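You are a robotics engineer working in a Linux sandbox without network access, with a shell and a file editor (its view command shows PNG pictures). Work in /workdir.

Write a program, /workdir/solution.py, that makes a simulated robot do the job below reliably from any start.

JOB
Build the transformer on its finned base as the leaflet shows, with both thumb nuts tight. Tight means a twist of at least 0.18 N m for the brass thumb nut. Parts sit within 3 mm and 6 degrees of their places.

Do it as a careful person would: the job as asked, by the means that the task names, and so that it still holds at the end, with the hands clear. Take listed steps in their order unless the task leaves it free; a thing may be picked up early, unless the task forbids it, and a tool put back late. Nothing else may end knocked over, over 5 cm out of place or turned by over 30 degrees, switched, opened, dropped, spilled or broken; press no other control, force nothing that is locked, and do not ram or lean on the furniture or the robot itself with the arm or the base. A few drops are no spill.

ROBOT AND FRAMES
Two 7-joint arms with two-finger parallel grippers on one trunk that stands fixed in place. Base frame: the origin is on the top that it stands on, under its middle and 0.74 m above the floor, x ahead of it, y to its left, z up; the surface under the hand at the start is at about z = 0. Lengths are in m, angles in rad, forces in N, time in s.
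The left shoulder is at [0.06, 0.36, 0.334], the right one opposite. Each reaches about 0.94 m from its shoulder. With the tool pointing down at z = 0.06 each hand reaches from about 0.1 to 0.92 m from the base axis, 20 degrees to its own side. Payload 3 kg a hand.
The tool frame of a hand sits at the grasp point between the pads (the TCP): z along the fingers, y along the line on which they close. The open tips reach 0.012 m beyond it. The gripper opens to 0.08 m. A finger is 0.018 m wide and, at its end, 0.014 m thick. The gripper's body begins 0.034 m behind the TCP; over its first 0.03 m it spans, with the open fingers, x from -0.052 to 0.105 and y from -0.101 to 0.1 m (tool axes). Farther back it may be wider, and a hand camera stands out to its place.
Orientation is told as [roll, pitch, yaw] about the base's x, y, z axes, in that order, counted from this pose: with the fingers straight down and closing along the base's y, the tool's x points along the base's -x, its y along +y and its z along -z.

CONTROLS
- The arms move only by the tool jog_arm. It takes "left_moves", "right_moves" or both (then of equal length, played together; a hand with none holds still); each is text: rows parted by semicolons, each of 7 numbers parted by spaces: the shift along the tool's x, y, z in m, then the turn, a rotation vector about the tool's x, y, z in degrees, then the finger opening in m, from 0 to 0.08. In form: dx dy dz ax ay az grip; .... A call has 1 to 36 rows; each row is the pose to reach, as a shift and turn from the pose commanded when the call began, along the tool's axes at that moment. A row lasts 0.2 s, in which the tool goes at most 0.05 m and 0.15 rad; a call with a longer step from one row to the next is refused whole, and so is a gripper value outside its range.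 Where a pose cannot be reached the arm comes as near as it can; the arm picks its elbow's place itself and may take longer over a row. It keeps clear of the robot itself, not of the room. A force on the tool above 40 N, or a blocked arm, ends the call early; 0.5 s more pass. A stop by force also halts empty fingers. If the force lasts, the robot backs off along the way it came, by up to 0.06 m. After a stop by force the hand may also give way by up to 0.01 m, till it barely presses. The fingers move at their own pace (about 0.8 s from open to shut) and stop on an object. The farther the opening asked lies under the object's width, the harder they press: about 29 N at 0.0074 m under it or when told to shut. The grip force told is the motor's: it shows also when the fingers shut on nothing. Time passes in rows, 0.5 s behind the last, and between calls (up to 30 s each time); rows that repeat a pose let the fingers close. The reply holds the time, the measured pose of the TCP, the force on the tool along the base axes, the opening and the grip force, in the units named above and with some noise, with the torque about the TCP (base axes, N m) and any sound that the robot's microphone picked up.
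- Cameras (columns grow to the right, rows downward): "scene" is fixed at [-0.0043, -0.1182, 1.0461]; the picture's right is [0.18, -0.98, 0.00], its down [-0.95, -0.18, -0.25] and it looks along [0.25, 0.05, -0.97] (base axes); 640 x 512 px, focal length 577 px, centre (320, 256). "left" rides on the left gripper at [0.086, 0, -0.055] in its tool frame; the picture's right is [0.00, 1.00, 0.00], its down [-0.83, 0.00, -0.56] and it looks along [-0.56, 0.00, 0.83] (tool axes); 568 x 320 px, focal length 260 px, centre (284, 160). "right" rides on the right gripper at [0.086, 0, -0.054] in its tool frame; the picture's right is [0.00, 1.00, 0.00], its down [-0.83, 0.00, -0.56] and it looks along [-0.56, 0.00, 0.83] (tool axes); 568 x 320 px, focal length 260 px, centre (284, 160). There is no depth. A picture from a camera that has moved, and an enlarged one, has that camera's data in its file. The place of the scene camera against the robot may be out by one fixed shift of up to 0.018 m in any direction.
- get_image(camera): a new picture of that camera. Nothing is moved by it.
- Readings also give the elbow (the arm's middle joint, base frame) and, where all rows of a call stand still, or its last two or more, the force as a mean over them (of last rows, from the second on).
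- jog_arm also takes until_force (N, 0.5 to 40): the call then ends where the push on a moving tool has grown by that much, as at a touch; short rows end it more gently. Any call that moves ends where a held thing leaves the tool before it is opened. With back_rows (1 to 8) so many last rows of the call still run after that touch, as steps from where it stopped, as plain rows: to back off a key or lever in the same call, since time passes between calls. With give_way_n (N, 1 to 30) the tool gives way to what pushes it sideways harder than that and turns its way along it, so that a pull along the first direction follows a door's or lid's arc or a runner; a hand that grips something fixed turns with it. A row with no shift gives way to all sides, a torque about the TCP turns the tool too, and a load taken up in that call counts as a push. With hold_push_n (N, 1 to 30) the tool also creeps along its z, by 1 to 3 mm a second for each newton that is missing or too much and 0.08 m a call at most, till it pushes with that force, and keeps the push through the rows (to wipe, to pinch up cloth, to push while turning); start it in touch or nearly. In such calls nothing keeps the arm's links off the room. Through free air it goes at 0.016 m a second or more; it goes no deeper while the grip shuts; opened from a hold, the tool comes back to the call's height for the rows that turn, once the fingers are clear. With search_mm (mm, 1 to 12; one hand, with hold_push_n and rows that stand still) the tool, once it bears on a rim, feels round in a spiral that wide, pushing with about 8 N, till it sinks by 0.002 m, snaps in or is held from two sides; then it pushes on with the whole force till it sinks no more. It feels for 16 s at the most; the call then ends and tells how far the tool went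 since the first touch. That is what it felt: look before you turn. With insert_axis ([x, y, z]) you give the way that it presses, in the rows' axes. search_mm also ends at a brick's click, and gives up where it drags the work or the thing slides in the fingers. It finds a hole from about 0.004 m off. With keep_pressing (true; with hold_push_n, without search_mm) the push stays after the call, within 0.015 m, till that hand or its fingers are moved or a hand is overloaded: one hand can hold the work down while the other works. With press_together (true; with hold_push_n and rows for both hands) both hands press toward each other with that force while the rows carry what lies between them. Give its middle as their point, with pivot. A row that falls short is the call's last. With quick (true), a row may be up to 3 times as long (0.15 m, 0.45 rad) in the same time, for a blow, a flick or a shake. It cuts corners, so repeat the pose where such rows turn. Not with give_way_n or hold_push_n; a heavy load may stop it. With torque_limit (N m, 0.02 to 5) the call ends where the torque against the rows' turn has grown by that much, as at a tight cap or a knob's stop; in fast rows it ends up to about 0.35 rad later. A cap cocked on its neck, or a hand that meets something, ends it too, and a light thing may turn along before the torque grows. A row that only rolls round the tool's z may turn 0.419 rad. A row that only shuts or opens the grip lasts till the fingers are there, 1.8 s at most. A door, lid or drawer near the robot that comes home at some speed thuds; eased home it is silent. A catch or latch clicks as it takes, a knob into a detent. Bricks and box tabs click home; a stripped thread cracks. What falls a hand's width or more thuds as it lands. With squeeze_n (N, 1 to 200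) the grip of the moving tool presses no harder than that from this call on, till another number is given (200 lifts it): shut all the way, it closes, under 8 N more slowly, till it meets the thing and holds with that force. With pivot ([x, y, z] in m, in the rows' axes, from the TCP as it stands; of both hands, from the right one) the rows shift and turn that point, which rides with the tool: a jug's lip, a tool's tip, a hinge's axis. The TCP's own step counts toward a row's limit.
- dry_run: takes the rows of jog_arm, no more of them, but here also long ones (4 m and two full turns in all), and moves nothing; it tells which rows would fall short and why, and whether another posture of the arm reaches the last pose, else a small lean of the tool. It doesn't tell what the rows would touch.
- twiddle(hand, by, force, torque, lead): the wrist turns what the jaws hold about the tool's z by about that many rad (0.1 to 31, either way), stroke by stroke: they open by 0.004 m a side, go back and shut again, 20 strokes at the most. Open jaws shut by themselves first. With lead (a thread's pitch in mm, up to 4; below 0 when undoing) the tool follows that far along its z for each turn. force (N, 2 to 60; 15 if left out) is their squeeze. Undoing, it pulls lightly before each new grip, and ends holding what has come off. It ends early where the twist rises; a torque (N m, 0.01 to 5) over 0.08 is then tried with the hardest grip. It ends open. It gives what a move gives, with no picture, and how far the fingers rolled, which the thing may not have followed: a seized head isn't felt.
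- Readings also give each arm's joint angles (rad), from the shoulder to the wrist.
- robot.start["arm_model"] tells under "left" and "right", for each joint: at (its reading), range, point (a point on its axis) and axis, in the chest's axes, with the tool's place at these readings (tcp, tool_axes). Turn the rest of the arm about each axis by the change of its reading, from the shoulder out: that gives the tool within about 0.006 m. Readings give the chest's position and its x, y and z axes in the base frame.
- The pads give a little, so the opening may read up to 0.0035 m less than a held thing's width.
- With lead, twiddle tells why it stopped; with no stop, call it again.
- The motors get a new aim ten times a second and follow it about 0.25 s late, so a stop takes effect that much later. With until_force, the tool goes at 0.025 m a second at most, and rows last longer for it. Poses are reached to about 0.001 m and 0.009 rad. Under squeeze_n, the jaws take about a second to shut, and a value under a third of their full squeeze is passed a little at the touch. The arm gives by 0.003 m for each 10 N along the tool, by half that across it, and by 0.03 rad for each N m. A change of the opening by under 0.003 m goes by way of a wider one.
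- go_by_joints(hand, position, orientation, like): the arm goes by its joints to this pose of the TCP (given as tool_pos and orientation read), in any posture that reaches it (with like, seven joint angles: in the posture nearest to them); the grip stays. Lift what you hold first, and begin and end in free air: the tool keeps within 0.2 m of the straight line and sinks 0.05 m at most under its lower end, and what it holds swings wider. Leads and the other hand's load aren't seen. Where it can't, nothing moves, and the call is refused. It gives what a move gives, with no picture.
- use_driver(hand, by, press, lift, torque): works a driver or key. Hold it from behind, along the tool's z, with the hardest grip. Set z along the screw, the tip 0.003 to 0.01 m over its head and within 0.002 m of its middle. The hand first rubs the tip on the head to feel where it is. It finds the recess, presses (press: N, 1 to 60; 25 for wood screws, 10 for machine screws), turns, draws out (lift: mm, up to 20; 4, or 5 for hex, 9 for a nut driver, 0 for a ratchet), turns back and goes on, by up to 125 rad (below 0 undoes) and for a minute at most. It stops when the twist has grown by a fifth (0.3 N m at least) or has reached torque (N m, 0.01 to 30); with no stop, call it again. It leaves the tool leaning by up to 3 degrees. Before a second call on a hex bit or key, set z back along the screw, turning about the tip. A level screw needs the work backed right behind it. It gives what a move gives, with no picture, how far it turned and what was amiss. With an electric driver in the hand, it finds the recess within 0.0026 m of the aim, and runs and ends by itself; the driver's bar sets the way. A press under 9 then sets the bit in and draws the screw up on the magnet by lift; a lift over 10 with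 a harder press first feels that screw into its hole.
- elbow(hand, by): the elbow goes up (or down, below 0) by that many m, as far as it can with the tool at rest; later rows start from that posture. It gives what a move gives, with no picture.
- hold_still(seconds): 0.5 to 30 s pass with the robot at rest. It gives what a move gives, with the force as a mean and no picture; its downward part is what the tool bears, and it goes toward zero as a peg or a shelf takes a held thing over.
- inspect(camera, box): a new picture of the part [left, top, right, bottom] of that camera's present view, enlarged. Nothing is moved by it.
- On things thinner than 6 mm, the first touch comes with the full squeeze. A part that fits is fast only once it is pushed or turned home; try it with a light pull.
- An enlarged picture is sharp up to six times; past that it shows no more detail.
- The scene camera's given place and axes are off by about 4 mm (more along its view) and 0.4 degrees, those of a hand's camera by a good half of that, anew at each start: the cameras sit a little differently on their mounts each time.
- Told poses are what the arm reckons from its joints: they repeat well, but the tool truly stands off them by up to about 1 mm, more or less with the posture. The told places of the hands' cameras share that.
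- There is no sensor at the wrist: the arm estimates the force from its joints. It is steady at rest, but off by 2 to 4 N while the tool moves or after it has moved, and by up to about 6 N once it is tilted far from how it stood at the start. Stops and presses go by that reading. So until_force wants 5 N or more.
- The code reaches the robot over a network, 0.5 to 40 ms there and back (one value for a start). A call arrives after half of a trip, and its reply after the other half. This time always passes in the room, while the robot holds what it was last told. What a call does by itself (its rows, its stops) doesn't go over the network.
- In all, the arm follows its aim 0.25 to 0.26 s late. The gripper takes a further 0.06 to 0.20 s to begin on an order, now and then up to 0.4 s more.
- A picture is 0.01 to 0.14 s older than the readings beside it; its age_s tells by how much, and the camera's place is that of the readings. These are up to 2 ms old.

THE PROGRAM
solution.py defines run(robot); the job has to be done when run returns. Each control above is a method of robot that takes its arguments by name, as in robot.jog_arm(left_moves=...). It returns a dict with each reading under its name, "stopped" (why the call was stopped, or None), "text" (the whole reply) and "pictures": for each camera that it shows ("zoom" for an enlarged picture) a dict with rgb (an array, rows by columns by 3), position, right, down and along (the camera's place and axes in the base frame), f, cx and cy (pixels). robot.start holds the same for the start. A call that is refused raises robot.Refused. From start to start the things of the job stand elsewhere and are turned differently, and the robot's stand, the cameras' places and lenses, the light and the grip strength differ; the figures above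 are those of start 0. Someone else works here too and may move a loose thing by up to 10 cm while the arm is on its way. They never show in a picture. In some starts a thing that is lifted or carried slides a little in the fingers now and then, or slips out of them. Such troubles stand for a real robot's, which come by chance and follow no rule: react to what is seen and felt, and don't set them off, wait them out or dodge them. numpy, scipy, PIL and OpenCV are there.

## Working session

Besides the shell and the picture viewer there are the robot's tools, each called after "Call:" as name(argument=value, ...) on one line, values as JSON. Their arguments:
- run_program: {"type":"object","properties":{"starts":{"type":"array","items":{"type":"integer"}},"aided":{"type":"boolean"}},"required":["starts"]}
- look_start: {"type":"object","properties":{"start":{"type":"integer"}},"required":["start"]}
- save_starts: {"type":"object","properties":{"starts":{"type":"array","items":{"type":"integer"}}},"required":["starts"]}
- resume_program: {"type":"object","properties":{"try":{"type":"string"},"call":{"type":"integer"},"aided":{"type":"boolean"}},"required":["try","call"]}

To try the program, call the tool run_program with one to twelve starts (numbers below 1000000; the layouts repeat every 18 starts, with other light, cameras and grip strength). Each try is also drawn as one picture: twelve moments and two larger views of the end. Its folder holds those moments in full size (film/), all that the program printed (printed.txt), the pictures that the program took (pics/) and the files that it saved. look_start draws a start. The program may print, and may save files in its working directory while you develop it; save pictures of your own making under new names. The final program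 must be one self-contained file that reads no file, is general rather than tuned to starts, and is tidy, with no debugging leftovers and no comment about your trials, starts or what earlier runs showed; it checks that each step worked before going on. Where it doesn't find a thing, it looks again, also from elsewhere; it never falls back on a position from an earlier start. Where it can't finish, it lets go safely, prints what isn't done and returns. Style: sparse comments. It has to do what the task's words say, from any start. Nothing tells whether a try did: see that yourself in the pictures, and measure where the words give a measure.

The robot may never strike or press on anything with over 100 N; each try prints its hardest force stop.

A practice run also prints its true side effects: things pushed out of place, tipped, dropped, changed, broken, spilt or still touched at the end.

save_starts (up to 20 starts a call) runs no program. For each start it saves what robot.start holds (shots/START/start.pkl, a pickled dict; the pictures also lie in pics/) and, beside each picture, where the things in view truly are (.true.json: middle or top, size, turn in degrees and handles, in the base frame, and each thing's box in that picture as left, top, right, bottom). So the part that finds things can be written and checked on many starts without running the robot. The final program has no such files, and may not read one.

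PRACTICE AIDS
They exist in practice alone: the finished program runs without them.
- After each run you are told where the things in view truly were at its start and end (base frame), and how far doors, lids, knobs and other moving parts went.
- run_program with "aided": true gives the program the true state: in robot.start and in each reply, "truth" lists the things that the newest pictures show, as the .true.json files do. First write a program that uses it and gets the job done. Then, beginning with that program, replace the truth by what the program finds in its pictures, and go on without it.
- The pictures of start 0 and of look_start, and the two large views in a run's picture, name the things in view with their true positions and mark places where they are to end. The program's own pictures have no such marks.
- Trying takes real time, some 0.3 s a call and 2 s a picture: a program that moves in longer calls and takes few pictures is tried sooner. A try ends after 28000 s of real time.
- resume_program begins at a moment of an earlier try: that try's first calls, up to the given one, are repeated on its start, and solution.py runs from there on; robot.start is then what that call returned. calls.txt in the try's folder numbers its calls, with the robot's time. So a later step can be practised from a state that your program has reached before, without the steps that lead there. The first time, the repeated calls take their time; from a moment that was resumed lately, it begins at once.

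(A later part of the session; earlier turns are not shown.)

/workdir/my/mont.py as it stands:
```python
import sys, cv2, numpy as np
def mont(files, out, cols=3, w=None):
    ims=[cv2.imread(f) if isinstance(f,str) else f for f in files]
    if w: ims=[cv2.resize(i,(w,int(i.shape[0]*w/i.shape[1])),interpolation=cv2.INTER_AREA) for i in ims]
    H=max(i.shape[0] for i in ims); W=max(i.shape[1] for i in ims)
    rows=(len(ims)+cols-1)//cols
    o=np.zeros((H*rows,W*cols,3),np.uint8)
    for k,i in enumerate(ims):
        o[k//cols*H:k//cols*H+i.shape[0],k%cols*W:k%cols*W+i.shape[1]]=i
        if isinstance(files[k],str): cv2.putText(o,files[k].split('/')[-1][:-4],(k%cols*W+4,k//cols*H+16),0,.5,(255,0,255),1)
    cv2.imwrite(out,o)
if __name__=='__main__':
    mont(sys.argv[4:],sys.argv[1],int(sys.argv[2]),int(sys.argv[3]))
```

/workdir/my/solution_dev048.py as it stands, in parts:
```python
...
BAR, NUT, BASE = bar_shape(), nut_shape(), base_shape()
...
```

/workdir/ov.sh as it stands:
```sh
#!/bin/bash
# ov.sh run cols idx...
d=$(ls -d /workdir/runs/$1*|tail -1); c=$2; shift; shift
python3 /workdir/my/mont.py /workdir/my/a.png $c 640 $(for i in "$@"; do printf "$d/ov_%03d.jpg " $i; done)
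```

```bash
cd /workdir; sed -n '/STATE state6/,/STATE state7/p' runs/048_start169/dev.txt | grep -v "check_load\|locate nut" | awk '/fit#/{if(prev==$1){next}; prev=$1} {print}' | cut -c1-210 | sed -n 20,150p
```

```text
[464 702s]   fit#270 refit nut share 0.43 n 94 d [7.3 0.4 1.5|0.0 -0.0 0.0] 
[466 702s]   recognise#271 nut [235. 169.  16.] None
[467 702s]   recognise#272 nut [222. 335.  16.] None
[468 702s]   recognise#273 nut [183. 542.  16.] [186.8 559.0 1.4|0.0 -0.0 -0.0]
[468 702s] !! lay_down the nut is not where it was
[468 702s] !! pick the nut is not where it was
[468 702s] >> recover second nut 
[469 704s] right jog_arm set_grip<recover  p [ 456.8 -381.1  155.8] err [-0.1 0.7 -0.1|0.0 0.0 0.0] w 50.6 ff 0.1 F [-0.3 -0.9 -1.8] q [ 1.32 -0.74 -1.67  2.58 -0.26  0.82 -1.89]  
[470 705s] right jog_arm recover<g  p [ 458.3 -388.6  168.3] err [0.2 -0.6 0.2|0.0 0.0 0.0] w 50.6 ff 0.2 F [-0.5 -0.5 -1.5] q [ 1.28 -0.74 -1.63  2.56 -0.25  0.86 -1.9 ]  
[477 712s]   recognise#274 base [209.  98.  30.] [206.2 83.8 -1.4|-0.0 0.0 20.5]
[477 712s] >> plan second nut
[477 712s] << plan ('left', '[186.8 559.0 0.0|-0.0 0.0 -0.0]', 'tool', '[186.8 559.0 17.4|-0.0 31.5 60.0]', 0.14, 1.45, 'least', 0.4, None, ('[240.0 -50.0 0.0|-0.0 0.0 -90.0]', 'tool', '[240.0 -50.0 17.4|-0.0 3
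[477 712s] >> reach_for 
[486 729s]   recognise#275 nut [  3. 677.  16.] None
[490 733s]   recognise#276 nut [ 441. -277.   16.] [443.0 -290.2 12.5|90.1 -0.0 180.0]
[490 733s] >> plan second nut
[490 733s] << plan ('right', '[443.0 -290.2 13.0|90.0 0.0 180.0]', 'tool', '[443.0 -287.2 16.0|0.0 0.0 90.0]', 0.14, 1.97, 'least', 0.4, None, ('[445.7 -294.3 13.0|90.0 0.0 -45.0]', 'tool', '[443.5 -296.5 16.0|
[490 733s] >> reach_for 
[498 751s]   recognise#277 nut [ 443. -282.   13.] [442.0 -290.9 13.6|90.0 0.0 179.1]
[498 751s]   fit#278 refit nut share 0.45 n 120 d [0.4 0.2 1.2|0.0 -6.0 0.0] 
[499 753s] right jog_arm move<reach_for  p [ 442.9 -287.5   50.5] err [0.8 0.4 -0.5|-0.2 -0.1 -0.1] w 50.6 ff 0.1 F [-1.   0.5  1.1] q [-1.08  0.58  1.03  2.62 -1.22  0.53 -0.51]  
[500 753s]   fit#280 refit nut share 0.94 n 128 d [-0.2 0.8 0.1|0.0 0.1 -0.0] 
[501 755s] right jog_arm move<reach_for  p [ 442.1 -287.5   33.7] err [-0.1 0.3 -0.3|0.3 -0.2 0.3] w 50.6 ff 0.0 F [-0.6 -0.1  0.1] q [-1.04  0.64  0.97  2.6  -1.31  0.52 -0.47]  
[502 756s] right jog_arm feel_to<reach_for {'until_force': 8} p [ 442.6 -288.    16.4] err [0.4 -0.2 0.4|-0.2 0.0 -0.3] w 50.6 ff 0.1 F [0.4 1.  0.7] q [-0.98  0.68  0.9   2.56 -1.38  0.53 -0.41]  
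[502 756s] >> pick 
[503 758s] right jog_arm set_grip<grab {'squeeze_n': 200} p [ 442.6 -288.1   16.3] err [0.0 -0.1 -0.1|0.0 0.0 0.0] w 24.6 ff 37.0 F [0.2 0.8 0.7] q [-0.98  0.68  0.9   2.56 -1.38  0.53 -0.41]  
[504 760s] right jog_arm pick<g  p [ 442.9 -288.1  156.7] err [0.3 -0.4 0.4|0.0 0.0 0.0] w 24.6 ff 36.5 F [-0.5  0.  -0.3] q [-1.66  0.55  1.72  2.69 -0.87  0.75 -0.75]  
[505 760s] >> lay_down 
[509 767s] right jog_arm move<lay_down  p [ 442.8 -295.3   27.1] err [-0.5 0.7 -0.4|0.1 -0.0 0.3] w 24.6 ff 36.8 F [-0.4  1.2  0.8] q [-1.15  0.78  1.06  2.57 -1.41  0.69 -2.8 ]  
[510 769s] right jog_arm lay_down<g {'until_force': 6} p [ 443.  -295.3   16. ] err [0.2 0.0 1.8|-0.1 0.1 -0.1] w 24.6 ff 36.9 F [-0.7 -0.4  1.4] q [-1.13  0.81  1.02  2.55 -1.45  0.7  -2.78] stopped in row 8 (
[511 770s] right jog_arm set_grip<let_go  p [ 443.  -295.3   16. ] err [0.0 0.0 0.0|0.1 -0.1 -0.0] w 38.7 ff 0.0 F [-0.2 -0.2  1.3] q [-1.13  0.81  1.02  2.55 -1.45  0.7  -2.78]  
[512 772s] right jog_arm lay_down<g  p [ 444.7 -293.9  125.8] err [-0.0 -0.1 -0.2|-0.1 0.1 -0.0] w 38.7 ff 0.0 F [-0.8  0.   0.6] q [-1.51  0.68  1.52  2.66 -1.08  0.82 -3.  ]  
[513 772s]   recognise#283 nut [ 440. -300.   13.] None
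[513 772s]   fit#284 refit nut share 0.09 n 123 d [-6.1 0.1 3.7|0.0 -1.9 -0.0] 
[515 772s]   recognise#285 nut [ 415. -277.   16.] [420.6 -270.0 13.1|89.9 0.0 -45.5]
[515 772s] !! lay_down the nut is not where it was
[515 772s] !! pick the nut is not where it was
[515 772s] >> recover second nut 
[516 774s] right jog_arm set_grip<recover  p [ 444.8 -293.9  125.7] err [0.1 0.0 -0.1|0.0 0.0 0.0] w 50.6 ff 0.1 F [-0.7 -0.2  0.5] q [-1.5   0.68  1.52  2.66 -1.08  0.82 -3.  ]  
[517 775s] right jog_arm recover<g  p [ 444.4 -293.9  170.1] err [-0.4 0.0 0.1|0.1 -0.1 -0.0] w 50.6 ff 0.1 F [-0.1  1.8 -0.2] q [-1.65  0.73  1.73  2.66 -0.98  0.94 -3.05]  
[518 775s] >> plan second nut
[518 775s] << plan ('right', '[420.6 -270.0 13.0|90.0 0.0 -45.5]', 'tool', '[411.3 -279.1 17.2|-0.0 -25.8 44.5]', 0.06, 1.12, 'least', 0.4, None, ('[440.0 -302.0 3.0|14.3 0.0 179.5]', 'tool', '[440.0 -302.9 16.
[518 775s] >> reach_for 
[524 784s]   recognise#286 nut [ 415. -276.   13.] None
[524 784s]   fit#287 refit nut share 0.84 n 93 d [-1.0 0.6 -0.1|0.0 0.4 0.0] 
[525 786s] right jog_arm move<reach_for  p [ 399.9 -289.2   48.9] err [-0.0 -0.0 0.2|-0.3 0.1 0.2] w 50.6 ff 0.2 F [-1.3  0.7  1.1] q [-0.07  0.23  0.32  2.68  2.29  0.21 -2.84]  
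[526 786s]   fit#288 refit nut share 0.96 n 94 d [0.4 0.6 -0.3|0.1 -0.4 0.0] 
[527 787s] right jog_arm move<reach_for  p [ 405.5 -284.1   33.4] err [-0.0 -0.2 -0.0|0.2 -0.1 0.0] w 50.6 ff 0.0 F [-0.6  0.7  1.6] q [-0.04  0.3   0.28  2.63  2.37  0.23 -2.92]  
[528 789s] right jog_arm feel_to<reach_for {'until_force': 8} p [ 411.1 -279.    17.6] err [-0.0 -0.6 0.4|0.2 -0.1 0.0] w 50.6 ff 0.0 F [-0.2 -0.4 -0.1] q [ 0.    0.36  0.23  2.59  2.43  0.25 -2.99]  
[528 789s] >> pick 
[529 790s] right jog_arm set_grip<grab {'squeeze_n': 200} p [ 411.5 -278.2   17. ] err [0.4 0.8 -0.6|-0.1 -0.1 -0.1] w 25.0 ff 37.4 F [-0.9 -0.5  1.2] q [ 0.01  0.36  0.23  2.59  2.43  0.25 -2.99]  
[530 791s] right jog_arm pick<g  p [ 394.1 -295.3   71.4] err [-0.5 -0.5 -0.2|-0.4 0.1 0.1] w 25.0 ff 37.3 F [ 0.3  0.  -1.5] q [-0.09  0.12  0.35  2.75  2.16  0.21 -2.65]  
[531 791s] >> lay_down 
[535 799s] right jog_arm move<lay_down  p [ 439.2 -302.5   27.4] err [-0.3 0.3 -0.5|-0.3 0.3 -0.3] w 25.0 ff 36.6 F [-0.2  0.1 -0.5] q [-0.54  0.46  0.39  2.53  1.17  0.77  0.3 ]  
[536 801s] right jog_arm lay_down<g {'until_force': 6} p [ 439.5 -302.1   17.3] err [0.3 0.4 0.5|0.0 0.0 0.0] w 25.0 ff 36.4 F [-1.4 -0.7 -1.7] q [-0.54  0.5   0.38  2.52  1.18  0.76  0.28]  
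[537 802s] right jog_arm set_grip<let_go  p [ 439.5 -302.2   17.2] err [0.0 -0.1 -0.1|0.0 0.0 0.0] w 38.7 ff 0.0 F [-1.6 -1.  -1.2] q [-0.54  0.5   0.38  2.52  1.18  0.76  0.28]  
[538 804s] right jog_arm lay_down<g  p [ 438.4 -411.1  115.7] err [-0.4 -0.5 -0.2|-0.0 -0.1 -0.1] w 38.7 ff 0.0 F [-1.7  0.6 -1.6] q [-0.67  0.21  0.22  2.52  0.87  1.07  0.46]  
[539 804s]   recognise#291 nut [ 440. -300.    8.] [439.8 -301.2 1.1|0.0 0.0 0.0]
[539 804s]   fit#292 refit nut share 1.00 n 91 d [0.2 1.2 1.0|-0.0 -0.0 0.0] 
[539 804s] >> plan second nut
[539 804s] << plan ('right', '[439.8 -301.2 0.0|-0.0 -0.0 179.5]', 'tool', '[439.8 -301.2 15.0|0.0 0.0 29.5]', 0.14, 3.51, 'least', 0.4, None, None) cpu 0.3
[539 804s] >> reach_for 
[545 811s]   recognise#293 nut [ 440. -301.    8.] [438.4 -302.0 0.1|-0.0 0.0 -0.0]
[545 811s]   fit#294 refit nut share 0.98 n 94 d [1.4 0.8 0.1|0.0 -0.0 -0.0] 
[546 813s] right jog_arm move<reach_for  p [ 438.5 -301.2   49.6] err [0.1 0.8 -0.4|-0.2 0.1 -0.0] w 49.9 ff 0.1 F [-0.2 -0.6  1.9] q [-1.14  0.59  1.05  2.63 -1.24  0.54  0.51]  
[547 813s]   fit#295 refit nut share 0.97 n 93 d [-0.3 -0.1 0.8|-0.0 0.0 0.0] 
[548 814s] right jog_arm move<reach_for  p [ 438.6 -301.7   32.7] err [-0.1 0.2 -0.3|0.4 -0.1 -0.0] w 49.9 ff 0.0 F [-1.   0.3  2.1] q [-1.08  0.63  0.97  2.61 -1.32  0.52  0.55]  
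[549 816s] right jog_arm feel_to<reach_for {'until_force': 8} p [ 439.2 -302.4   15.6] err [0.5 -0.5 0.6|0.4 -0.1 -0.0] w 49.9 ff 0.0 F [-0.7  0.1  3.1] q [-1.02  0.68  0.9   2.58 -1.39  0.52  0.6 ]  
[549 816s] >> pick 
[550 818s] right jog_arm set_grip<grab {'squeeze_n': 200} p [ 438.8 -302.2   15.5] err [-0.4 0.2 -0.1|-0.4 0.2 -0.1] w 25.0 ff 36.7 F [-0.4 -0.7  0.8] q [-1.02  0.67  0.9   2.58 -1.39  0.52  0.61]  
[551 820s] right jog_arm pick<g  p [ 439.  -302.3  155.9] err [-0.0 -0.2 0.4|0.1 -0.1 0.1] w 25.0 ff 37.0 F [-0.6  0.8  1. ] q [-1.72  0.56  1.74  2.71 -0.89  0.75  0.26]  
[552 820s] >> insert right second nut
[559 830s]   fit#297 refit base share 0.88 n 472 d [-0.2 -2.3 0.6|-0.1 0.0 -0.0] 
[561 832s] right jog_arm move<line_up  p [162.   65.6 134.4] err [-0.3 0.0 -0.1|-0.0 -0.0 0.2] w 24.6 ff 36.9 F [-0.3 -0.2  2.2] q [-0.19  0.65  1.43  2.53 -0.99  0.8  -2.  ]  
[562 832s]   fit#299 refit base share 0.91 n 460 d [-0.1 -0.1 0.3|-0.0 0.1 -0.2] 
[563 834s] right jog_arm insert<g {'until_force': 6} p [161.8  65.3 122.4] err [-0.5 -0.3 4.6|-0.0 -0.2 -0.0] w 24.6 ff 37.1 F [-1.  -0.5  2. ] q [-0.15  0.65  1.37  2.52 -1.02  0.78 -1.98] stopped in row 8 (ri
[564 836s] right jog_arm insert<g {'hold_push_n': np.float64(12.0), 'give_way_n': 2} p [161.7  65.3 122.4] err [-0.1 0.0 0.0|0.1 -0.1 -0.0] w 24.6 ff 36.7 F [-0.4 -0.9 11. ] q [-0.15  0.65  1.37  2.52 -1.02  0.
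[565 836s]   fit#301 refit base share 0.89 n 445 d [-0.7 -0.1 0.9|-0.1 0.1 0.2] 
[565 836s] LEFT [5.92 5.92 5.99 5.99 6.03 6.03 6.1  6.1 ]
[566 839s] right jog_arm set_in<advance  p [161.   65.1 121.3] err [-0.8 -0.2 -1.1|0.5 -0.2 142.7] w 24.6 ff 36.7 F [-4.2  3.5  4.7] q [ 0.46  0.14  0.84  2.6  -0.24  0.45  1.28]  
[567 840s] right jog_arm set_grip<let_go  p [161.   65.1 121.2] err [0.0 0.0 -0.1|0.0 0.0 -0.2] w 38.7 ff 0.1 F [-1.2  1.4  1. ] q [ 0.46  0.14  0.84  2.6  -0.24  0.45  1.28]  
[568 841s] right jog_arm move<set_in  p [163.2  64.6 121.3] err [0.9 -0.4 -2.0|-0.1 0.3 -0.0] w 38.7 ff 0.1 F [-1.   1.   1.4] q [ 0.45  0.14  0.84  2.6  -0.24  0.45  1.28]  
[569 842s] right jog_arm move<set_in  p [162.1  64.9 122.3] err [-0.2 -0.1 -1.0|-0.1 -0.2 -0.0] w 38.7 ff 0.0 F [-0.3 -0.5  0.8] q [ 0.46  0.14  0.83  2.6  -0.25  0.46  1.29]  
[569 842s] >> hand_at second nut
[569 842s] >> run_down right second nut 
[570 845s] right jog_arm g<tighten  p [162.1  64.8 123.1] err [-0.2 -0.2 -0.2|0.5 0.1 -90.1] w 38.7 ff 0.0 F [-0.9  1.2 -0.8] q [-0.17  0.73  1.4   2.52 -1.1   0.84 -2.84]  
[571 845s]   fit#303 refit base share 0.95 n 521 d [0.2 0.6 0.6|-0.1 -0.1 0.1] 
[571 845s] NUT [0.0 0.3 5.6|0.2 0.0 0.0]
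[572 846s] right jog_arm move<run_down  p [162.4  65.5 122. ] err [0.3 -0.2 -0.2|-0.3 0.2 -0.5] w 38.7 ff 0.0 F [-2.2 -0.2  0. ] q [-0.17  0.74  1.39  2.51 -1.09  0.84 -2.85]  
[573 848s] right jog_arm set_grip<run_down {'squeeze_n': 13} p [161.9  65.4 121.9] err [-0.5 -0.1 -0.1|0.0 0.0 0.0] w 25.0 ff 10.8 F [-0.4 -0.7  0.6] q [-0.17  0.74  1.39  2.51 -1.09  0.84 -2.84]  
[574 851s] right jog_arm run_down<g  p [161.6  65.4 120.7] err [-0.8 -0.1 -1.3|0.8 0.1 90.2] w 25.0 ff 11.5 F [-3.4  0.9  1.7] q [ 0.51  0.14  0.79  2.6  -0.21  0.46  1.27]  
[575 852s] right jog_arm set_grip<let_go  p [161.7  65.4 120.7] err [0.1 0.0 0.0|0.0 -0.1 0.1] w 39.0 ff 0.0 F [-3.  -0.3  1.3] q [ 0.51  0.14  0.79  2.6  -0.21  0.45  1.27]  
[576 856s] right jog_arm g<tighten  p [162.1  65.9 120.5] err [0.5 0.5 -0.2|-0.1 -0.5 -90.1] w 39.0 ff 0.0 F [-0.6  0.6  0. ] q [-0.16  0.74  1.39  2.51 -1.1   0.83 -2.84]  
[577 856s]   fit#306 refit base share 0.93 n 520 d [0.7 -0.5 0.5|-0.2 -0.1 -0.3] 
[577 856s] NUT [-0.0 0.3 4.9|0.2 -0.1 -0.0]
[578 857s] right jog_arm move<run_down  p [162.2  65.7 122.3] err [-0.5 -0.1 0.8|-0.1 0.3 -0.3] w 39.0 ff 0.0 F [-1.5  0.5 -0.5] q [-0.17  0.74  1.39  2.52 -1.09  0.84 -2.84]  
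[579 859s] right jog_arm set_grip<run_down {'squeeze_n': 13} p [162.   65.6 122.1] err [-0.2 -0.1 -0.2|-0.1 -0.3 0.1] w 25.0 ff 10.7 F [-4.8  0.9  0.5] q [-0.17  0.73  1.39  2.52 -1.09  0.84 -2.84]  
[580 862s] right jog_arm run_down<g  p [162.   65.4 121.2] err [-0.2 -0.3 -1.1|0.2 0.0 90.2] w 25.0 ff 10.6 F [-5.4 -1.1  0.2] q [ 0.52  0.14  0.78  2.6  -0.22  0.46  1.28]  
[581 863s] right jog_arm set_grip<let_go  p [162.   65.4 121.1] err [0.0 0.0 -0.1|-0.0 0.0 -0.2] w 39.0 ff 0.0 F [-1.8  0.3 -0.4] q [ 0.52  0.14  0.78  2.6  -0.22  0.46  1.29]  
[582 866s] right jog_arm g<tighten  p [162.9  65.8 120.9] err [0.9 0.4 -0.3|0.3 -0.2 -89.8] w 39.0 ff 0.0 F [-1.3  1.4  1.2] q [-0.15  0.69  1.38  2.52 -1.06  0.8  -2.86]  
[583 866s]   fit#309 refit base share 0.89 n 520 d [0.2 -0.2 0.2|-0.2 -0.1 0.0] 
[583 866s] NUT [-0.0 0.4 4.4|0.2 0.0 0.0]
[584 868s] right jog_arm move<run_down  p [162.8  65.7 120.8] err [-0.0 -0.1 0.2|-0.2 -0.0 -0.5] w 39.0 ff 0.1 F [-0.9  0.8  1. ] q [-0.15  0.69  1.38  2.52 -1.06  0.8  -2.85]  
[585 870s] right jog_arm set_grip<run_down {'squeeze_n': 13} p [162.4  65.6 120.8] err [-0.4 -0.1 0.0|0.0 0.0 0.0] w 25.0 ff 11.1 F [-0.7  0.6  0.9] q [-0.15  0.69  1.38  2.52 -1.06  0.8  -2.85]  
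[586 873s] right jog_arm run_down<g  p [161.9  65.5 120. ] err [-0.9 -0.2 -0.8|-0.0 0.2 90.6] w 25.0 ff 11.3 F [-0.6  0.2  0. ] q [ 0.56  0.14  0.74  2.6  -0.23  0.45  1.28]  
[587 874s] right jog_arm set_grip<let_go  p [161.9  65.5 120. ] err [0.0 0.0 0.0|0.2 0.3 0.1] w 39.0 ff 0.2 F [ 1.1 -0.6 -0.4] q [ 0.56  0.14  0.74  2.6  -0.22  0.45  1.27]  
[588 877s] right jog_arm g<tighten  p [162.8  65.3 120.2] err [0.9 -0.2 0.2|0.2 0.4 -89.9] w 39.0 ff 0.1 F [-1.5  0.9  1.7] q [-0.15  0.69  1.37  2.52 -1.06  0.79 -2.87]  
[589 877s]   fit#312 refit base share 0.96 n 520 d [0.2 -0.2 0.3|-0.1 -0.1 0.1] 
[589 877s] NUT [0.0 0.4 3.6|0.2 0.1 0.0]
[590 878s] right jog_arm move<run_down  p [163.1  66.2 120.1] err [0.1 0.5 0.2|-0.0 -0.0 -0.6] w 39.0 ff 0.1 F [-1.2  1.5  1.1] q [-0.15  0.69  1.37  2.52 -1.06  0.79 -2.86]  
[591 880s] right jog_arm set_grip<run_down {'squeeze_n': 13} p [162.4  66.1 120. ] err [-0.7 -0.1 -0.1|0.0 0.0 0.0] w 25.0 ff 10.8 F [-0.3  2.4  0.4] q [-0.15  0.69  1.37  2.52 -1.06  0.79 -2.86]  
[592 883s] right jog_arm run_down<g  p [162.3  66.7 118.8] err [-0.8 0.5 -1.3|-0.0 0.1 90.6] w 25.6 ff 12.7 F [-2.6  5.2 -0.5] q [ 0.58  0.14  0.72  2.6  -0.22  0.45  1.28]  
[593 885s] right jog_arm set_grip<let_go  p [162.2  66.6 118.8] err [-0.1 -0.1 0.0|-0.2 -0.0 -0.2] w 39.4 ff 0.1 F [-0.1  0.5 -0.6] q [ 0.57  0.14  0.72  2.6  -0.23  0.45  1.28]  
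[594 888s] right jog_arm g<tighten  p [162.9  65.5 119.4] err [0.6 -1.2 0.6|0.4 -0.1 -90.2] w 39.4 ff 0.0 F [-0.5  0.6 -0.1] q [-0.13  0.64  1.35  2.52 -1.03  0.76 -2.88]  
[595 888s]   fit#315 refit base share 0.91 n 537 d [1.2 -0.1 0.6|-0.1 -0.1 -1.2] 
[595 888s] NUT [-0.0 0.2 2.6|0.1 0.1 0.0]
[596 889s] right jog_arm move<run_down  p [163.2  67.8 119.6] err [-0.5 0.8 0.3|-0.0 0.2 -0.4] w 39.4 ff 0.1 F [-1.9  0.   0.3] q [-0.13  0.65  1.35  2.52 -1.02  0.76 -2.88]  
[597 891s] right jog_arm set_grip<run_down {'squeeze_n': 13} p [163.1  67.8 119.5] err [-0.1 0.0 -0.1|0.0 0.0 0.0] w 25.6 ff 10.8 F [-2.2  0.4  0.4] q [-0.13  0.65  1.35  2.52 -1.02  0.76 -2.88]  
[598 894s] right jog_arm run_down<g  p [162.6  68.5 118.2] err [-0.6 0.7 -1.4|0.5 -0.3 90.2] w 25.0 ff 10.9 F [-3.7  1.7  0.2] q [ 0.61  0.14  0.69  2.6  -0.2   0.44  1.26]  
[599 895s] right jog_arm set_grip<let_go  p [163.4  67.1 118.2] err [0.8 -1.4 0.0|-0.1 -0.0 0.6] w 38.7 ff 0.1 F [-1.1  0.9  0.3] q [ 0.61  0.14  0.69  2.6  -0.2   0.44  1.25]  
[600 898s] right jog_arm g<tighten  p [163.5  68.1 119.1] err [0.9 -0.4 0.9|-0.5 -0.3 -95.4] w 38.7 ff 0.1 F [-1.7  2.7  0.9] q [-0.12  0.64  1.34  2.52 -1.01  0.74 -2.8 ]  
[601 898s]   fit#318 refit base share 0.26 n 519 d [0.5 0.5 0.4|-0.0 0.0 0.7] 
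[603 898s]   recognise#326 base [182.  54.  30.] [167.4 62.3 0.6|0.1 -0.2 -160.8]
[603 898s] !! run_down the base is not where it was
[603 898s] >> recover second nut 
[604 905s] right jog_arm set_grip<recover  p [162.6  68.2 118.2] err [-0.9 0.1 -0.9|-0.1 0.2 -1.3] w 45.8 ff 0.1 F [-3.2  1.8  2.1] q [-0.12  0.64  1.34  2.52 -1.    0.74 -2.78]  
[605 906s] right jog_arm recover<g  p [162.9  67.7 170.2] err [0.3 -0.5 0.2|-0.2 -0.2 0.7] w 50.6 ff 0.2 F [-0.8  1.3  0.1] q [-0.3   0.63  1.58  2.52 -0.89  0.86 -2.86]  
[606 906s] >> hand_at second nut
[608 907s]   fit#327 refit base share 0.44 n 552 d [2.8 -1.5 0.1|-0.0 0.0 -4.1] 
[608 907s] >> find_on_base right second nut
[612 916s]   fit#337 refit base share 0.99 n 525 d [-0.1 -1.1 0.2|-0.0 0.1 5.3] 
```

```bash
cd /workdir; ./ov.sh 048_start169 3 315 318 326 327 337 348; sed -n '/STATE state6/,/STATE state7/p' runs/048_start169/dev.txt | grep -v "check_load\|locate nut" | awk '/fit#/{if(prev==$1){next}; prev=$1} {print}' | cut -c1-200 | sed -n 151,215p
```

```text
[612 916s] FOUND [-0.2 -0.2 2.6|-2.6 -1.3 0.0]
[616 924s]   fit#342 refit base share 0.85 n 551 d [0.7 -0.6 0.0|-0.1 0.1 -0.4] 
[616 924s] NUT [0.0 -0.1 3.5|0.3 -0.0 -0.0]
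[617 926s] right jog_arm move<hand_at  p [128.2  42.5 139.6] err [-0.5 0.1 0.1|-0.0 -0.1 -0.1] w 45.4 ff 0.1 F [ 0.1 -0.1  0.8] q [-0.27  0.67  1.54  2.62 -1.03  0.81 -2.41]  
[618 928s] right jog_arm feel_to<hand_at {'until_force': 8} p [128.8  42.5 119.1] err [0.1 0.1 -0.4|-0.0 -0.1 0.0] w 45.4 ff 0.1 F [1.3 0.5 1.8] q [-0.19  0.66  1.44  2.61 -1.08  0.76 -2.38]  
[618 928s] >> run_down right second nut 
[619 929s] right jog_arm g<tighten  p [128.8  41.7 118.6] err [0.1 -0.7 -0.9|0.2 0.1 57.7] w 45.4 ff 0.0 F [-1.7 -0.6  1. ] q [-0.21  0.83  1.46  2.6  -1.2   0.9  -3.32]  
[620 929s]   fit#345 refit base share 0.90 n 517 d [-0.4 0.3 1.6|-0.0 0.0 0.2] 
[620 929s] NUT [-0.1 0.1 1.9|0.1 0.3 0.0]
[621 930s] right jog_arm move<run_down  p [128.2  43.3 119.5] err [-0.1 0.9 0.0|0.0 0.2 -0.4] w 45.4 ff 0.0 F [ 0.1 -0.2  0.3] q [-0.21  0.83  1.46  2.6  -1.2   0.9  -3.31]  
[622 932s] right jog_arm set_grip<run_down {'squeeze_n': 13} p [127.8  42.9 120.1] err [-0.4 -0.4 0.6|-0.1 -0.3 0.0] w 25.6 ff 10.9 F [-0.2 -0.6 -1.2] q [-0.21  0.82  1.46  2.6  -1.2   0.9  -3.31]  
[623 936s] right jog_arm run_down<g  p [127.6  43.6 119.7] err [-0.6 0.3 0.2|-0.2 -0.2 78.9] w 25.6 ff 12.8 F [-2.7 -2.7  2.1] q [ 0.32  0.08  1.06  2.7  -0.17  0.41  0.91]  
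[624 937s] right jog_arm set_grip<let_go  p [128.4  43.2 119.7] err [0.8 -0.4 0.0|0.0 0.0 0.5] w 39.4 ff 0.1 F [-0.5 -0.2  0.9] q [ 0.31  0.08  1.06  2.7  -0.17  0.41  0.9 ]  
[625 940s] right jog_arm g<tighten  p [128.6  43.  119. ] err [1.0 -0.6 -0.7|-0.2 0.2 -112.8] w 39.4 ff 0.1 F [-0.8  1.7  0.3] q [-0.2   0.73  1.45  2.6  -1.14  0.82 -2.75]  
[626 940s]   fit#348 refit base share 0.29 n 520 d [0.3 -0.0 -0.5|0.0 -0.0 0.1] 
[628 940s]   recognise#356 base [188.  48.  30.] [179.5 59.7 0.5|-0.1 -0.3 12.6]
[628 940s] !! run_down the base is not where it was
[628 940s] >> recover second nut 
[629 942s] right jog_arm set_grip<recover  p [128.4  42.9 118.9] err [-0.2 -0.1 -0.1|-0.1 -0.0 -0.6] w 51.5 ff 0.2 F [-0.2  0.7  0.5] q [-0.2   0.73  1.45  2.6  -1.13  0.82 -2.75]  
[630 944s] right jog_arm recover<g  p [128.   43.  170.1] err [-0.4 0.1 0.1|0.0 0.0 0.0] w 51.5 ff 0.0 F [-0.2 -0.1 -0.7] q [-0.35  0.76  1.67  2.61 -1.01  0.93 -2.81]  
[631 944s] >> hand_at second nut
[633 945s]   fit#357 refit base share 0.93 n 551 d [-0.4 -0.3 0.2|-0.1 0.1 -0.3] 
[634 945s]   fit#360 refit base share 0.95 n 548 d [-0.2 -0.0 0.2|-0.1 0.1 0.0] 
[634 945s] NUT [0.0 -0.1 3.2|0.2 -0.2 -0.0]
[635 947s] right jog_arm move<hand_at  p [132.8  49.  138.9] err [-0.2 -0.5 -0.6|0.0 0.1 -0.2] w 46.4 ff 0.1 F [-2.  -0.4  1.4] q [-0.24  0.63  1.51  2.6  -0.99  0.78 -2.33]  
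[636 949s] right jog_arm feel_to<hand_at {'until_force': 8} p [133.1  49.6 119.8] err [0.1 0.1 0.3|-0.2 -0.3 0.1] w 46.4 ff 0.1 F [-0.8 -0.4  1.4] q [-0.15  0.62  1.41  2.59 -1.03  0.74 -2.29]  
[636 949s] >> run_down right second nut 
[637 950s] right jog_arm g<tighten  p [132.9  49.7 119.7] err [-0.1 0.2 0.2|-0.1 0.1 63.7] w 46.4 ff 0.1 F [-1.7  0.2  0.2] q [-0.19  0.81  1.45  2.57 -1.18  0.9  -3.33]  
[638 950s]   fit#363 refit base share 0.93 n 475 d [-0.5 0.4 1.3|-0.0 0.0 0.0] 
[638 950s] NUT [0.0 0.1 1.8|0.1 0.3 0.0]
[639 951s] right jog_arm move<run_down  p [132.9  49.7 119.7] err [0.5 -0.1 0.6|-0.1 -0.1 -0.5] w 46.4 ff 0.1 F [-0.9 -0.5 -0.5] q [-0.19  0.81  1.45  2.57 -1.18  0.9  -3.32]  
[640 954s] right jog_arm set_grip<run_down {'squeeze_n': 13} p [132.4  49.5 119.4] err [-0.5 -0.2 -0.3|-0.1 0.1 0.1] w 25.3 ff 11.4 F [-1.7 -0.2  1.2] q [-0.19  0.81  1.45  2.57 -1.18  0.89 -3.32]  
[641 957s] right jog_arm run_down<g  p [131.5  51.3 119.3] err [-1.4 1.6 -0.4|0.0 0.0 73.2] w 25.6 ff 13.1 F [-5.4  2.1  2.8] q [ 0.42  0.1   0.94  2.67 -0.2   0.42  1.03]  
[642 958s] right jog_arm set_grip<let_go  p [131.5  51.3 119.3] err [0.0 0.0 0.0|0.0 0.0 -0.2] w 39.7 ff 0.0 F [-1.  -1.3  1.3] q [ 0.42  0.1   0.94  2.67 -0.2   0.42  1.04]  
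[643 962s] right jog_arm g<tighten  p [132.9  50.4 118.5] err [1.4 -0.9 -0.8|0.1 0.3 -107.3] w 39.7 ff 0.0 F [-1.5  0.  -0.1] q [-0.16  0.68  1.42  2.58 -1.09  0.78 -2.77]  
[644 962s]   fit#366 refit base share 0.46 n 525 d [0.5 0.7 0.9|-0.0 0.0 -2.4] 
[646 962s]   recognise#374 base [189.  47.  30.] [183.1 60.1 1.0|-0.1 -0.1 7.8]
[646 962s] !! run_down the base is not where it was
[646 962s] >> recover second nut 
[647 964s] right jog_arm set_grip<recover  p [132.9  50.3 118.4] err [0.0 -0.1 -0.1|0.0 0.0 -0.5] w 51.5 ff 0.1 F [-1.7  0.3  0.7] q [-0.16  0.68  1.42  2.58 -1.09  0.78 -2.76]  
[648 966s] right jog_arm recover<g  p [132.8  50.2 170.1] err [-0.1 -0.1 0.1|0.0 0.0 0.0] w 51.5 ff 0.1 F [-0.1  1.2 -0.1] q [-0.34  0.7   1.66  2.59 -0.97  0.9  -2.83]  
[649 966s] >> hand_at second nut
[651 967s]   fit#375 refit base share 0.91 n 548 d [-0.4 -0.5 -0.1|-0.1 0.1 -0.1] 
[652 967s]   fit#378 refit base share 0.90 n 549 d [-0.1 -0.1 -0.1|-0.1 0.1 -0.1] 
[652 967s] NUT [-0.0 -0.1 3.0|0.1 -0.1 -0.0]
[653 969s] right jog_arm move<hand_at  p [136.2  53.4 138.7] err [0.1 -0.2 -0.2|-0.0 0.2 0.2] w 45.4 ff 0.2 F [-0.9  0.1  1.5] q [-0.22  0.54  1.49  2.6  -0.89  0.71 -2.31]  
[654 970s] right jog_arm feel_to<hand_at {'until_force': 8} p [136.4  53.4 119.1] err [0.3 -0.2 0.2|0.5 0.1 -0.1] w 45.4 ff 0.0 F [-2.   1.   0.4] q [-0.13  0.53  1.38  2.6  -0.95  0.66 -2.28]  
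[654 970s] >> run_down right second nut 
[655 971s] right jog_arm g<tighten  p [136.7  53.1 118.9] err [0.6 -0.5 -0.0|0.4 -0.4 63.2] w 45.4 ff 0.0 F [-1.   1.4  0.7] q [-0.18  0.74  1.42  2.57 -1.14  0.82 -3.27]  
[656 971s]   fit#381 refit base share 0.87 n 474 d [-0.2 0.4 1.5|-0.0 -0.0 0.1] 
[656 971s] NUT [0.0 0.1 1.5|0.0 0.2 0.0]
[657 973s] right jog_arm move<run_down  p [135.7  54.4 119.1] err [-0.1 0.5 0.1|-0.1 -0.3 -0.5] w 45.4 ff 0.0 F [-1.  -0.1 -0.1] q [-0.16  0.74  1.42  2.56 -1.13  0.84 -3.26]  
[658 975s] right jog_arm set_grip<run_down {'squeeze_n': 13} p [135.3  54.1 118.9] err [-0.4 -0.3 -0.2|0.0 0.0 0.1] w 25.3 ff 10.2 F [-1.6 -0.6  0.6] q [-0.16  0.74  1.42  2.56 -1.13  0.84 -3.26]  
[659 979s] right jog_arm run_down<g  p [133.5  54.3 118.5] err [-2.2 -0.1 -0.6|-0.1 0.3 73.2] w 17.3 ff 5.8 F [-4.7 -5.1  6.5] q [ 0.53  0.1   0.84  2.66 -0.19  0.42  1.12] stopped in row 13 (right ha
[659 979s] TEXT time: 978.7 | right joints allow a turn about the tool's z of: [0.873, -5.411] | head pan, tilt: [-0.291, 1.215] | stopped in row 13 (right hand): the held thing left the tool; the com
[659 979s] !! run_down the right arm was stopped: stopped in row 13 (right hand): the held thing left the tool; the commanded pose is now the measured one
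[659 979s] >> recover second nut 
[660 981s] right jog_arm set_grip<recover  p [132.4  53.8 118.4] err [-1.1 -0.5 -0.1|-0.0 0.1 -0.0] w 40.3 ff 0.0 F [ 1.1 -0.9  0.3] q [ 0.52  0.1   0.84  2.66 -0.19  0.42  1.11]  
[661 982s] right jog_arm recover<g  p [134.1  54.4 169.5] err [1.7 0.6 -0.5|0.1 0.0 0.0] w 40.3 ff 0.0 F [-1.3 -0.5  0.2] q [ 0.53 -0.12  0.89  2.65  0.17  0.58  0.85]  
[662 982s] >> hand_at second nut
[665 989s]   fit#384 refit base share 0.21 n 550 d [-0.3 1.0 0.1|0.0 -0.0 -1.2] 
[667 989s]   recognise#392 base [215.  50.  30.] [199.9 59.4 -0.0|-0.0 0.2 177.6]
[667 989s] !! hand_at the base is not where it was
[667 989s] >> recover second nut 
[668 992s] right jog_arm set_grip<recover  p [136.1  54.1 155. ] err [0.0 0.1 0.0|0.0 0.0 -0.1] w 52.2 ff 0.0 F [0.1 0.4 0.6] q [-0.29  0.55  1.58  2.6  -0.86  0.75 -2.32]  
```

View /workdir/my/a.png

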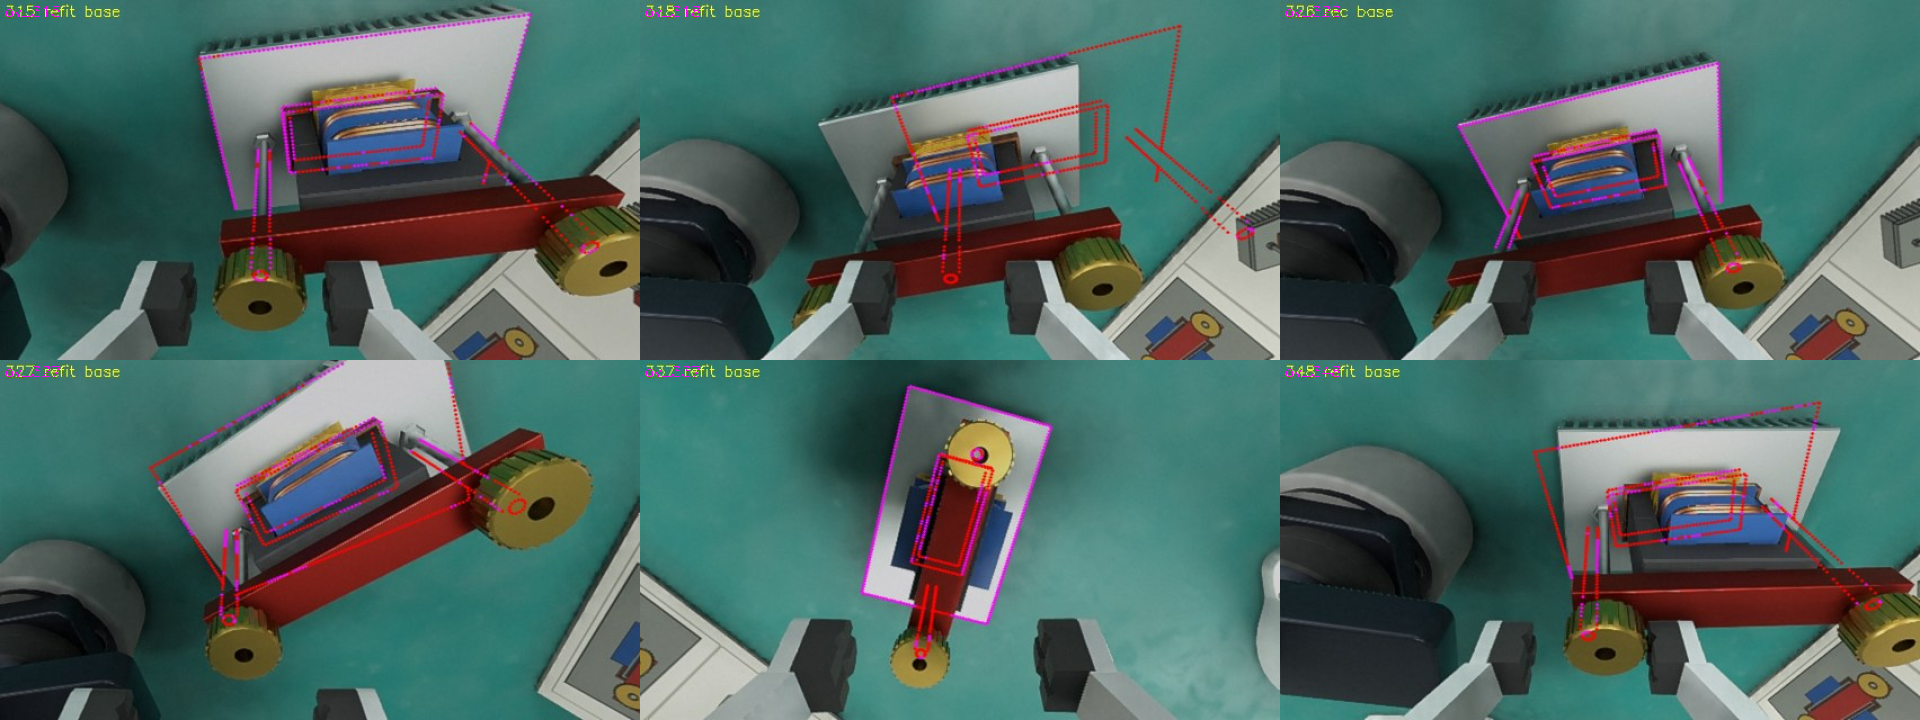

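```bash
cd /workdir; cat > solution.py <<'E'
import numpy as np
def run(robot):
    def truth():
        b=robot.get_image(camera='right')
        return ' | '.join('%s %s %s tilt %s'%(t['name'][-4:],t['centre'],t['yaw'],t['tilt']) for t in b.get('truth',[]) if t['name'][-3:] in ('ase','nut','bar'))
    print(truth())
    for k in range(10):
        r=robot.jog_arm(right_moves='0 0 0 0 0 -23 0.039')
        print(r['right_tool_pos'],r['right_force'],truth())
E
```

```text
(no output)
```

Call:
resume_program(try="048_start169", call=599, aided=true)

```text
start 169: the program ran to its end; ended at 910 s after 21 calls; force stops 1, the hardest at 40 N; side effects: none; picture: runs/050_start169/film.png
truly, at the start (base frame, m): transformer base middle [0.192, 0.068, 0.055], turned -160.0 degrees; ferrite core middle [0.227, -0.058, 0.016], turned 4.0 degrees; wound coil middle [0.222, 0.236, 0.009], turned 144.0 degrees; wound coil middle [0.006, 0.099, 0.014], turned -123.0 degrees; ferrite core middle [0.141, -0.087, 0.016], turned -106.0 degrees; clamp bar middle [0.051, -0.164, 0.005], turned 103.0 degrees; brass thumb nut middle [0.425, -0.212, 0.008], turned -67.0 degrees; brass thumb nut middle [0.297, -0.455, 0.008], turned -110.0 degrees; leaflet middle [0.46, 0.043, 0.133], turned -97.0 degrees
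truly, at the end (base frame, m): transformer base middle [0.206, 0.083, 0.055], turned -159.0 degrees; ferrite core middle [0.205, 0.083, 0.042], turned 21.0 degrees; wound coil middle [0.205, 0.083, 0.044], turned -159.0 degrees; wound coil middle [0.205, 0.083, 0.066], turned 22.0 degrees; ferrite core middle [0.205, 0.084, 0.075], turned -159.0 degrees; clamp bar middle [0.206, 0.084, 0.098], turned 21.0 degrees; brass thumb nut middle [0.25, 0.1, 0.108], turned 176.0 degrees; leaflet middle [0.46, 0.043, 0.133], turned -97.0 degrees
base [0.206, 0.083, 0.055] -159.0 tilt 0 |  bar [0.206, 0.084, 0.098] 21.0 tilt 3 |  nut [0.454, -0.284, 0.008] -18.0 tilt 0
[0.16, 0.0689, 0.1208] [-1.2, 1.4, 0.3] base [0.206, 0.083, 0.055] -159.0 tilt 0 |  bar [0.206, 0.084, 0.098] 21.0 tilt 3 |  nut [0.25, 0.1, 0.108] 176.0 tilt 0 |  nut [0.454, -0.284, 0.008] -18.0 tilt 0
[0.1603, 0.0688, 0.1204] [-0.2, -0.5, -1.2] base [0.206, 0.083, 0.055] -159.0 tilt 0 |  bar [0.206, 0.084, 0.098] 21.0 tilt 3 |  nut [0.25, 0.1, 0.108] 176.0 tilt 0 |  nut [0.454, -0.284, 0.008] -18.0 tilt 0
[0.1599, 0.0687, 0.1208] [-1.4, 0.5, 0.5] base [0.206, 0.083, 0.055] -159.0 tilt 0 |  bar [0.206, 0.084, 0.098] 21.0 tilt 3 |  nut [0.25, 0.1, 0.108] 176.0 tilt 0 |  nut [0.454, -0.284, 0.008] -18.0 tilt 0
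[0.1601, 0.0686, 0.1206] [-1.9, 1.1, 0.7] base [0.206, 0.083, 0.055] -159.0 tilt 0 |  bar [0.206, 0.084, 0.098] 21.0 tilt 3 |  nut [0.25, 0.1, 0.108] 176.0 tilt 0 |  nut [0.454, -0.284, 0.008] -18.0 tilt 0
[0.1601, 0.0687, 0.1205] [-1.8, 1.4, 1.2] base [0.206, 0.083, 0.055] -159.0 tilt 0 |  bar [0.206, 0.084, 0.098] 21.0 tilt 3 |  nut [0.25, 0.1, 0.108] 176.0 tilt 0 |  nut [0.454, -0.284, 0.008] -18.0 tilt 0
[0.16, 0.0687, 0.1205] [-1.0, -0.5, -0.1] base [0.206, 0.083, 0.055] -159.0 tilt 0 |  bar [0.206, 0.084, 0.098] 21.0 tilt 3 |  nut [0.25, 0.1, 0.108] 176.0 tilt 0 |  nut [0.454, -0.284, 0.008] -18.0 tilt 0
[0.1597, 0.0686, 0.121] [0.1, 1.1, 0.7] base [0.206, 0.083, 0.055] -159.0 tilt 0 |  bar [0.206, 0.084, 0.098] 21.0 tilt 3 |  nut [0.25, 0.1, 0.108] 176.0 tilt 0 |  nut [0.454, -0.284, 0.008] -18.0 tilt 0
[0.1601, 0.0686, 0.1208] [-1.0, 1.5, -0.2] base [0.206, 0.083, 0.055] -159.0 tilt 0 |  bar [0.206, 0.084, 0.098] 21.0 tilt 3 |  nut [0.25, 0.1, 0.108] 176.0 tilt 0 |  nut [0.454, -0.284, 0.008] -18.0 tilt 0
[0.1604, 0.0683, 0.1206] [-1.2, 0.7, -0.1] base [0.206, 0.083, 0.055] -159.0 tilt 0 |  bar [0.206, 0.084, 0.098] 21.0 tilt 3 |  nut [0.25, 0.1, 0.108] 176.0 tilt 0 |  nut [0.454, -0.284, 0.008] -18.0 tilt 0
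[0.16, 0.0685, 0.1206] [-0.9, 2.2, 0.9] base [0.206, 0.083, 0.055] -159.0 tilt 0 |  bar [0.206, 0.084, 0.098] 21.0 tilt 3 |  nut [0.25, 0.1, 0.108] 176.0 tilt 0 |  nut [0.454, -0.284, 0.008] -18.0 tilt 0
```

```bash
cd /workdir; cp my/solution_dev048.py solution.py; cat > my/t50.py <<'E'
import re,glob,sys
for r in sorted(sum((glob.glob('runs/%s_*'%p) for p in sys.argv[1:]),[])):
    s=''
    for l in open(r+'/dev.txt'):
        if 'STATE state' in l and int(l.split('state')[1][0])>4: s+=' |'
        if '] NUT' in l: s+=' '+re.findall(r'-?\d+\.\d',l.split('NUT')[1])[2]
        if 'WRUNG' in l: s+=' W%.2f'%float(l.split()[-1])
        if '>> wring' in l: s+=' w'
    print(r[5:],s)
E
python3 my/t50.py 046 047 048
```

```text
046_start100 
047_start111  | 5.2 4.6 3.7 2.9 1.9 1.1 | 5.8 4.8 4.1 3.3 2.4 2.0 1.3 0.3 -0.2 w -0.4 W0.19 | 1.1 0.2 w -0.1 W0.19 | 0.2 -0.2
047_start112  | 5.7 4.7 3.8 3.2 2.4 3.4 0.7 |
047_start113  |
047_start114  | 6.3 5.6 4.7 4.0 3.2 2.5 1.7 0.9 | 5.6 4.6 3.8 3.4 2.3 1.7 0.8 -0.1 w 0.0 W0.20 | 1.0 -0.3 w 1.2 W0.30 | 0.3 0.2
047_start115  | 5.6 4.8 3.9 3.0 2.3 1.5 | 5.6 5.1 4.4 3.7 3.0 2.2 1.5 0.8 0.2 w -0.1 W0.30 | 1.0 0.5 0.0 w 0.3 W0.22 | 0.5 0.1
047_start116  | 5.7 5.1 4.3 3.5 2.6 2.1 1.5 | 5.4 4.7 3.8 3.0 2.2 1.4 0.7 -0.2 w 0.3 W0.19 | -0.0 0.8 0.3 w 0.5 W0.19 | 0.0 -0.2
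047_start117  | 5.8 4.9 4.2 4.7 2.6 1.9 1.1 | 5.6 4.9 4.4 3.5 2.8 2.2 1.5 0.7 -0.0 w -0.4 W0.24 | 0.4 0.8 0.2 w 0.4 W0.34 | 0.2 0.2
047_start118  | 5.4 4.7 4.0 3.3 2.5 1.8 1.0 | 5.1 4.3 3.6 2.9 1.9 1.2 0.3 w -0.6 W0.31 | 0.7 1.0 0.5 w 0.3 W0.30 | -0.1 -0.1
047_start119  | 5.6 4.8 4.0 3.3 2.5 1.5 0.9 | 5.3 4.5 3.8 3.1 2.5 1.6 0.9 0.1 w -0.5 W0.19 | 0.3 0.3 w -0.1 W0.29 | 0.4 0.2
047_start120  | 4.8 4.0 3.2 2.5 1.6 0.8 | 5.5 4.8 3.9 3.0 2.2 1.4 0.5 -0.4 w 0.3 W0.28 | 2.0 0.8 -0.1 w 0.3 W0.21 | 0.1 -0.3
047_start125  | 5.6 4.8 4.1 3.3 2.6 1.8 1.2 | 5.0 4.7 3.3 2.6 1.8 1.0 0.1 w 0.4 W0.10 -0.5 w -0.5 W0.24 | -0.3 0.3 w 0.4 W0.27 | -1.8 -1.8
047_start133  | 5.7 4.7 3.8 3.0 2.3 1.2 |
048_start112  | 5.3 4.7 4.0 3.2 2.4 1.6 0.8 | 5.2 4.5 3.8 2.9 2.3 1.4 0.7 0.0 w -0.7 W0.30 | 0.8 0.9 0.3 w 0.5 W0.19 | 0.5 0.4
048_start113  | 5.1 4.4 3.7 2.9 2.1 1.4 | 5.6 5.1 4.0 3.3 2.6 1.8 0.8 0.4 w -0.1 W0.21 | 1.2 0.7 -0.2 w -0.1 W0.21 | 0.5 0.5
048_start123  | 5.4 4.5 3.9 3.1 2.3 1.6 0.9 | 5.7 4.9 4.1 3.4 2.6 1.9 1.1 0.3 w -0.2 W0.30 | 0.6 0.7 -0.2 w 0.4 W0.26 | -0.2 -0.3
048_start124  | 5.4 4.6 3.8 3.1 2.4 1.6 0.9 | 4.9 4.1 3.2 2.5 1.7 0.8 -0.0 w 0.6 W0.14 -0.8 w -0.8 W0.20 | 1.2 0.7 -0.1 w 0.0 W0.23 | 0.3 0.4
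048_start127  | 5.6 4.8 4.0 3.3 2.5 1.9 1.1 | 4.6 3.7 3.0 2.3 1.7 0.9 0.2 w -0.1 W0.08 -0.9 w -0.7 W0.29 | 0.7 0.7 0.4 w 0.4 W0.25 | 0.2 -0.1
048_start129  | 5.7 4.9 4.0 3.1 2.2 1.4 | 5.7 5.1 4.3 3.5 2.8 1.9 1.2 0.6 -0.0 w 0.1 W0.30 | 0.9 0.2 w -0.1 W0.22 | 0.1 -0.0
048_start131  | 5.0 4.3 3.6 2.8 2.0 1.3 | 6.1 5.4 4.6 3.8 3.0 2.5 1.3 0.6 0.8 w 0.2 W0.36 | 1.3 0.7 -0.2 w -0.6 W0.21 | -0.3 -0.4
048_start136  | 5.2 5.0 4.2 3.0 2.4 1.6 1.3 | 5.5 4.7 3.8 2.9 2.0 1.5 0.5 w -0.1 W0.32 | 1.0 1.1 0.5 w 0.1 W0.26 | 0.2 -0.3
048_start143 
048_start145  | 5.4 4.9 4.1 3.2 2.6 1.8 1.1 | 5.4 4.6 3.8 3.1 2.5 1.6 0.9 0.2 w -0.2 W0.24 | 1.2 0.4 w 0.1 W0.25 | -0.3 -0.1
048_start151  | 5.5 4.8 3.9 3.2 2.5 1.7 1.0 | 5.9 4.9 4.4 3.7 3.1 2.0 1.4 0.7 0.2 w 0.0 W0.30 | 1.8 -0.0 w -0.2 W0.17 -0.6 w -0.8 W0.22 | 0.9 0.1
048_start169  | 6.4 5.6 5.6 5.3 3.7 3.4 2.5 1.6 2.7 1.3 0.3 -0.3 | 5.6 4.9 4.4 3.6 2.6 3.5 1.9 3.2 1.8 3.0 1.5 2.5 1.4 1.9 3.0 1.3 0.7 0.2 w 1.2 W0.20 | -0.1 -0.6 w -0.7 W0.33 | 1.2 0.7
```

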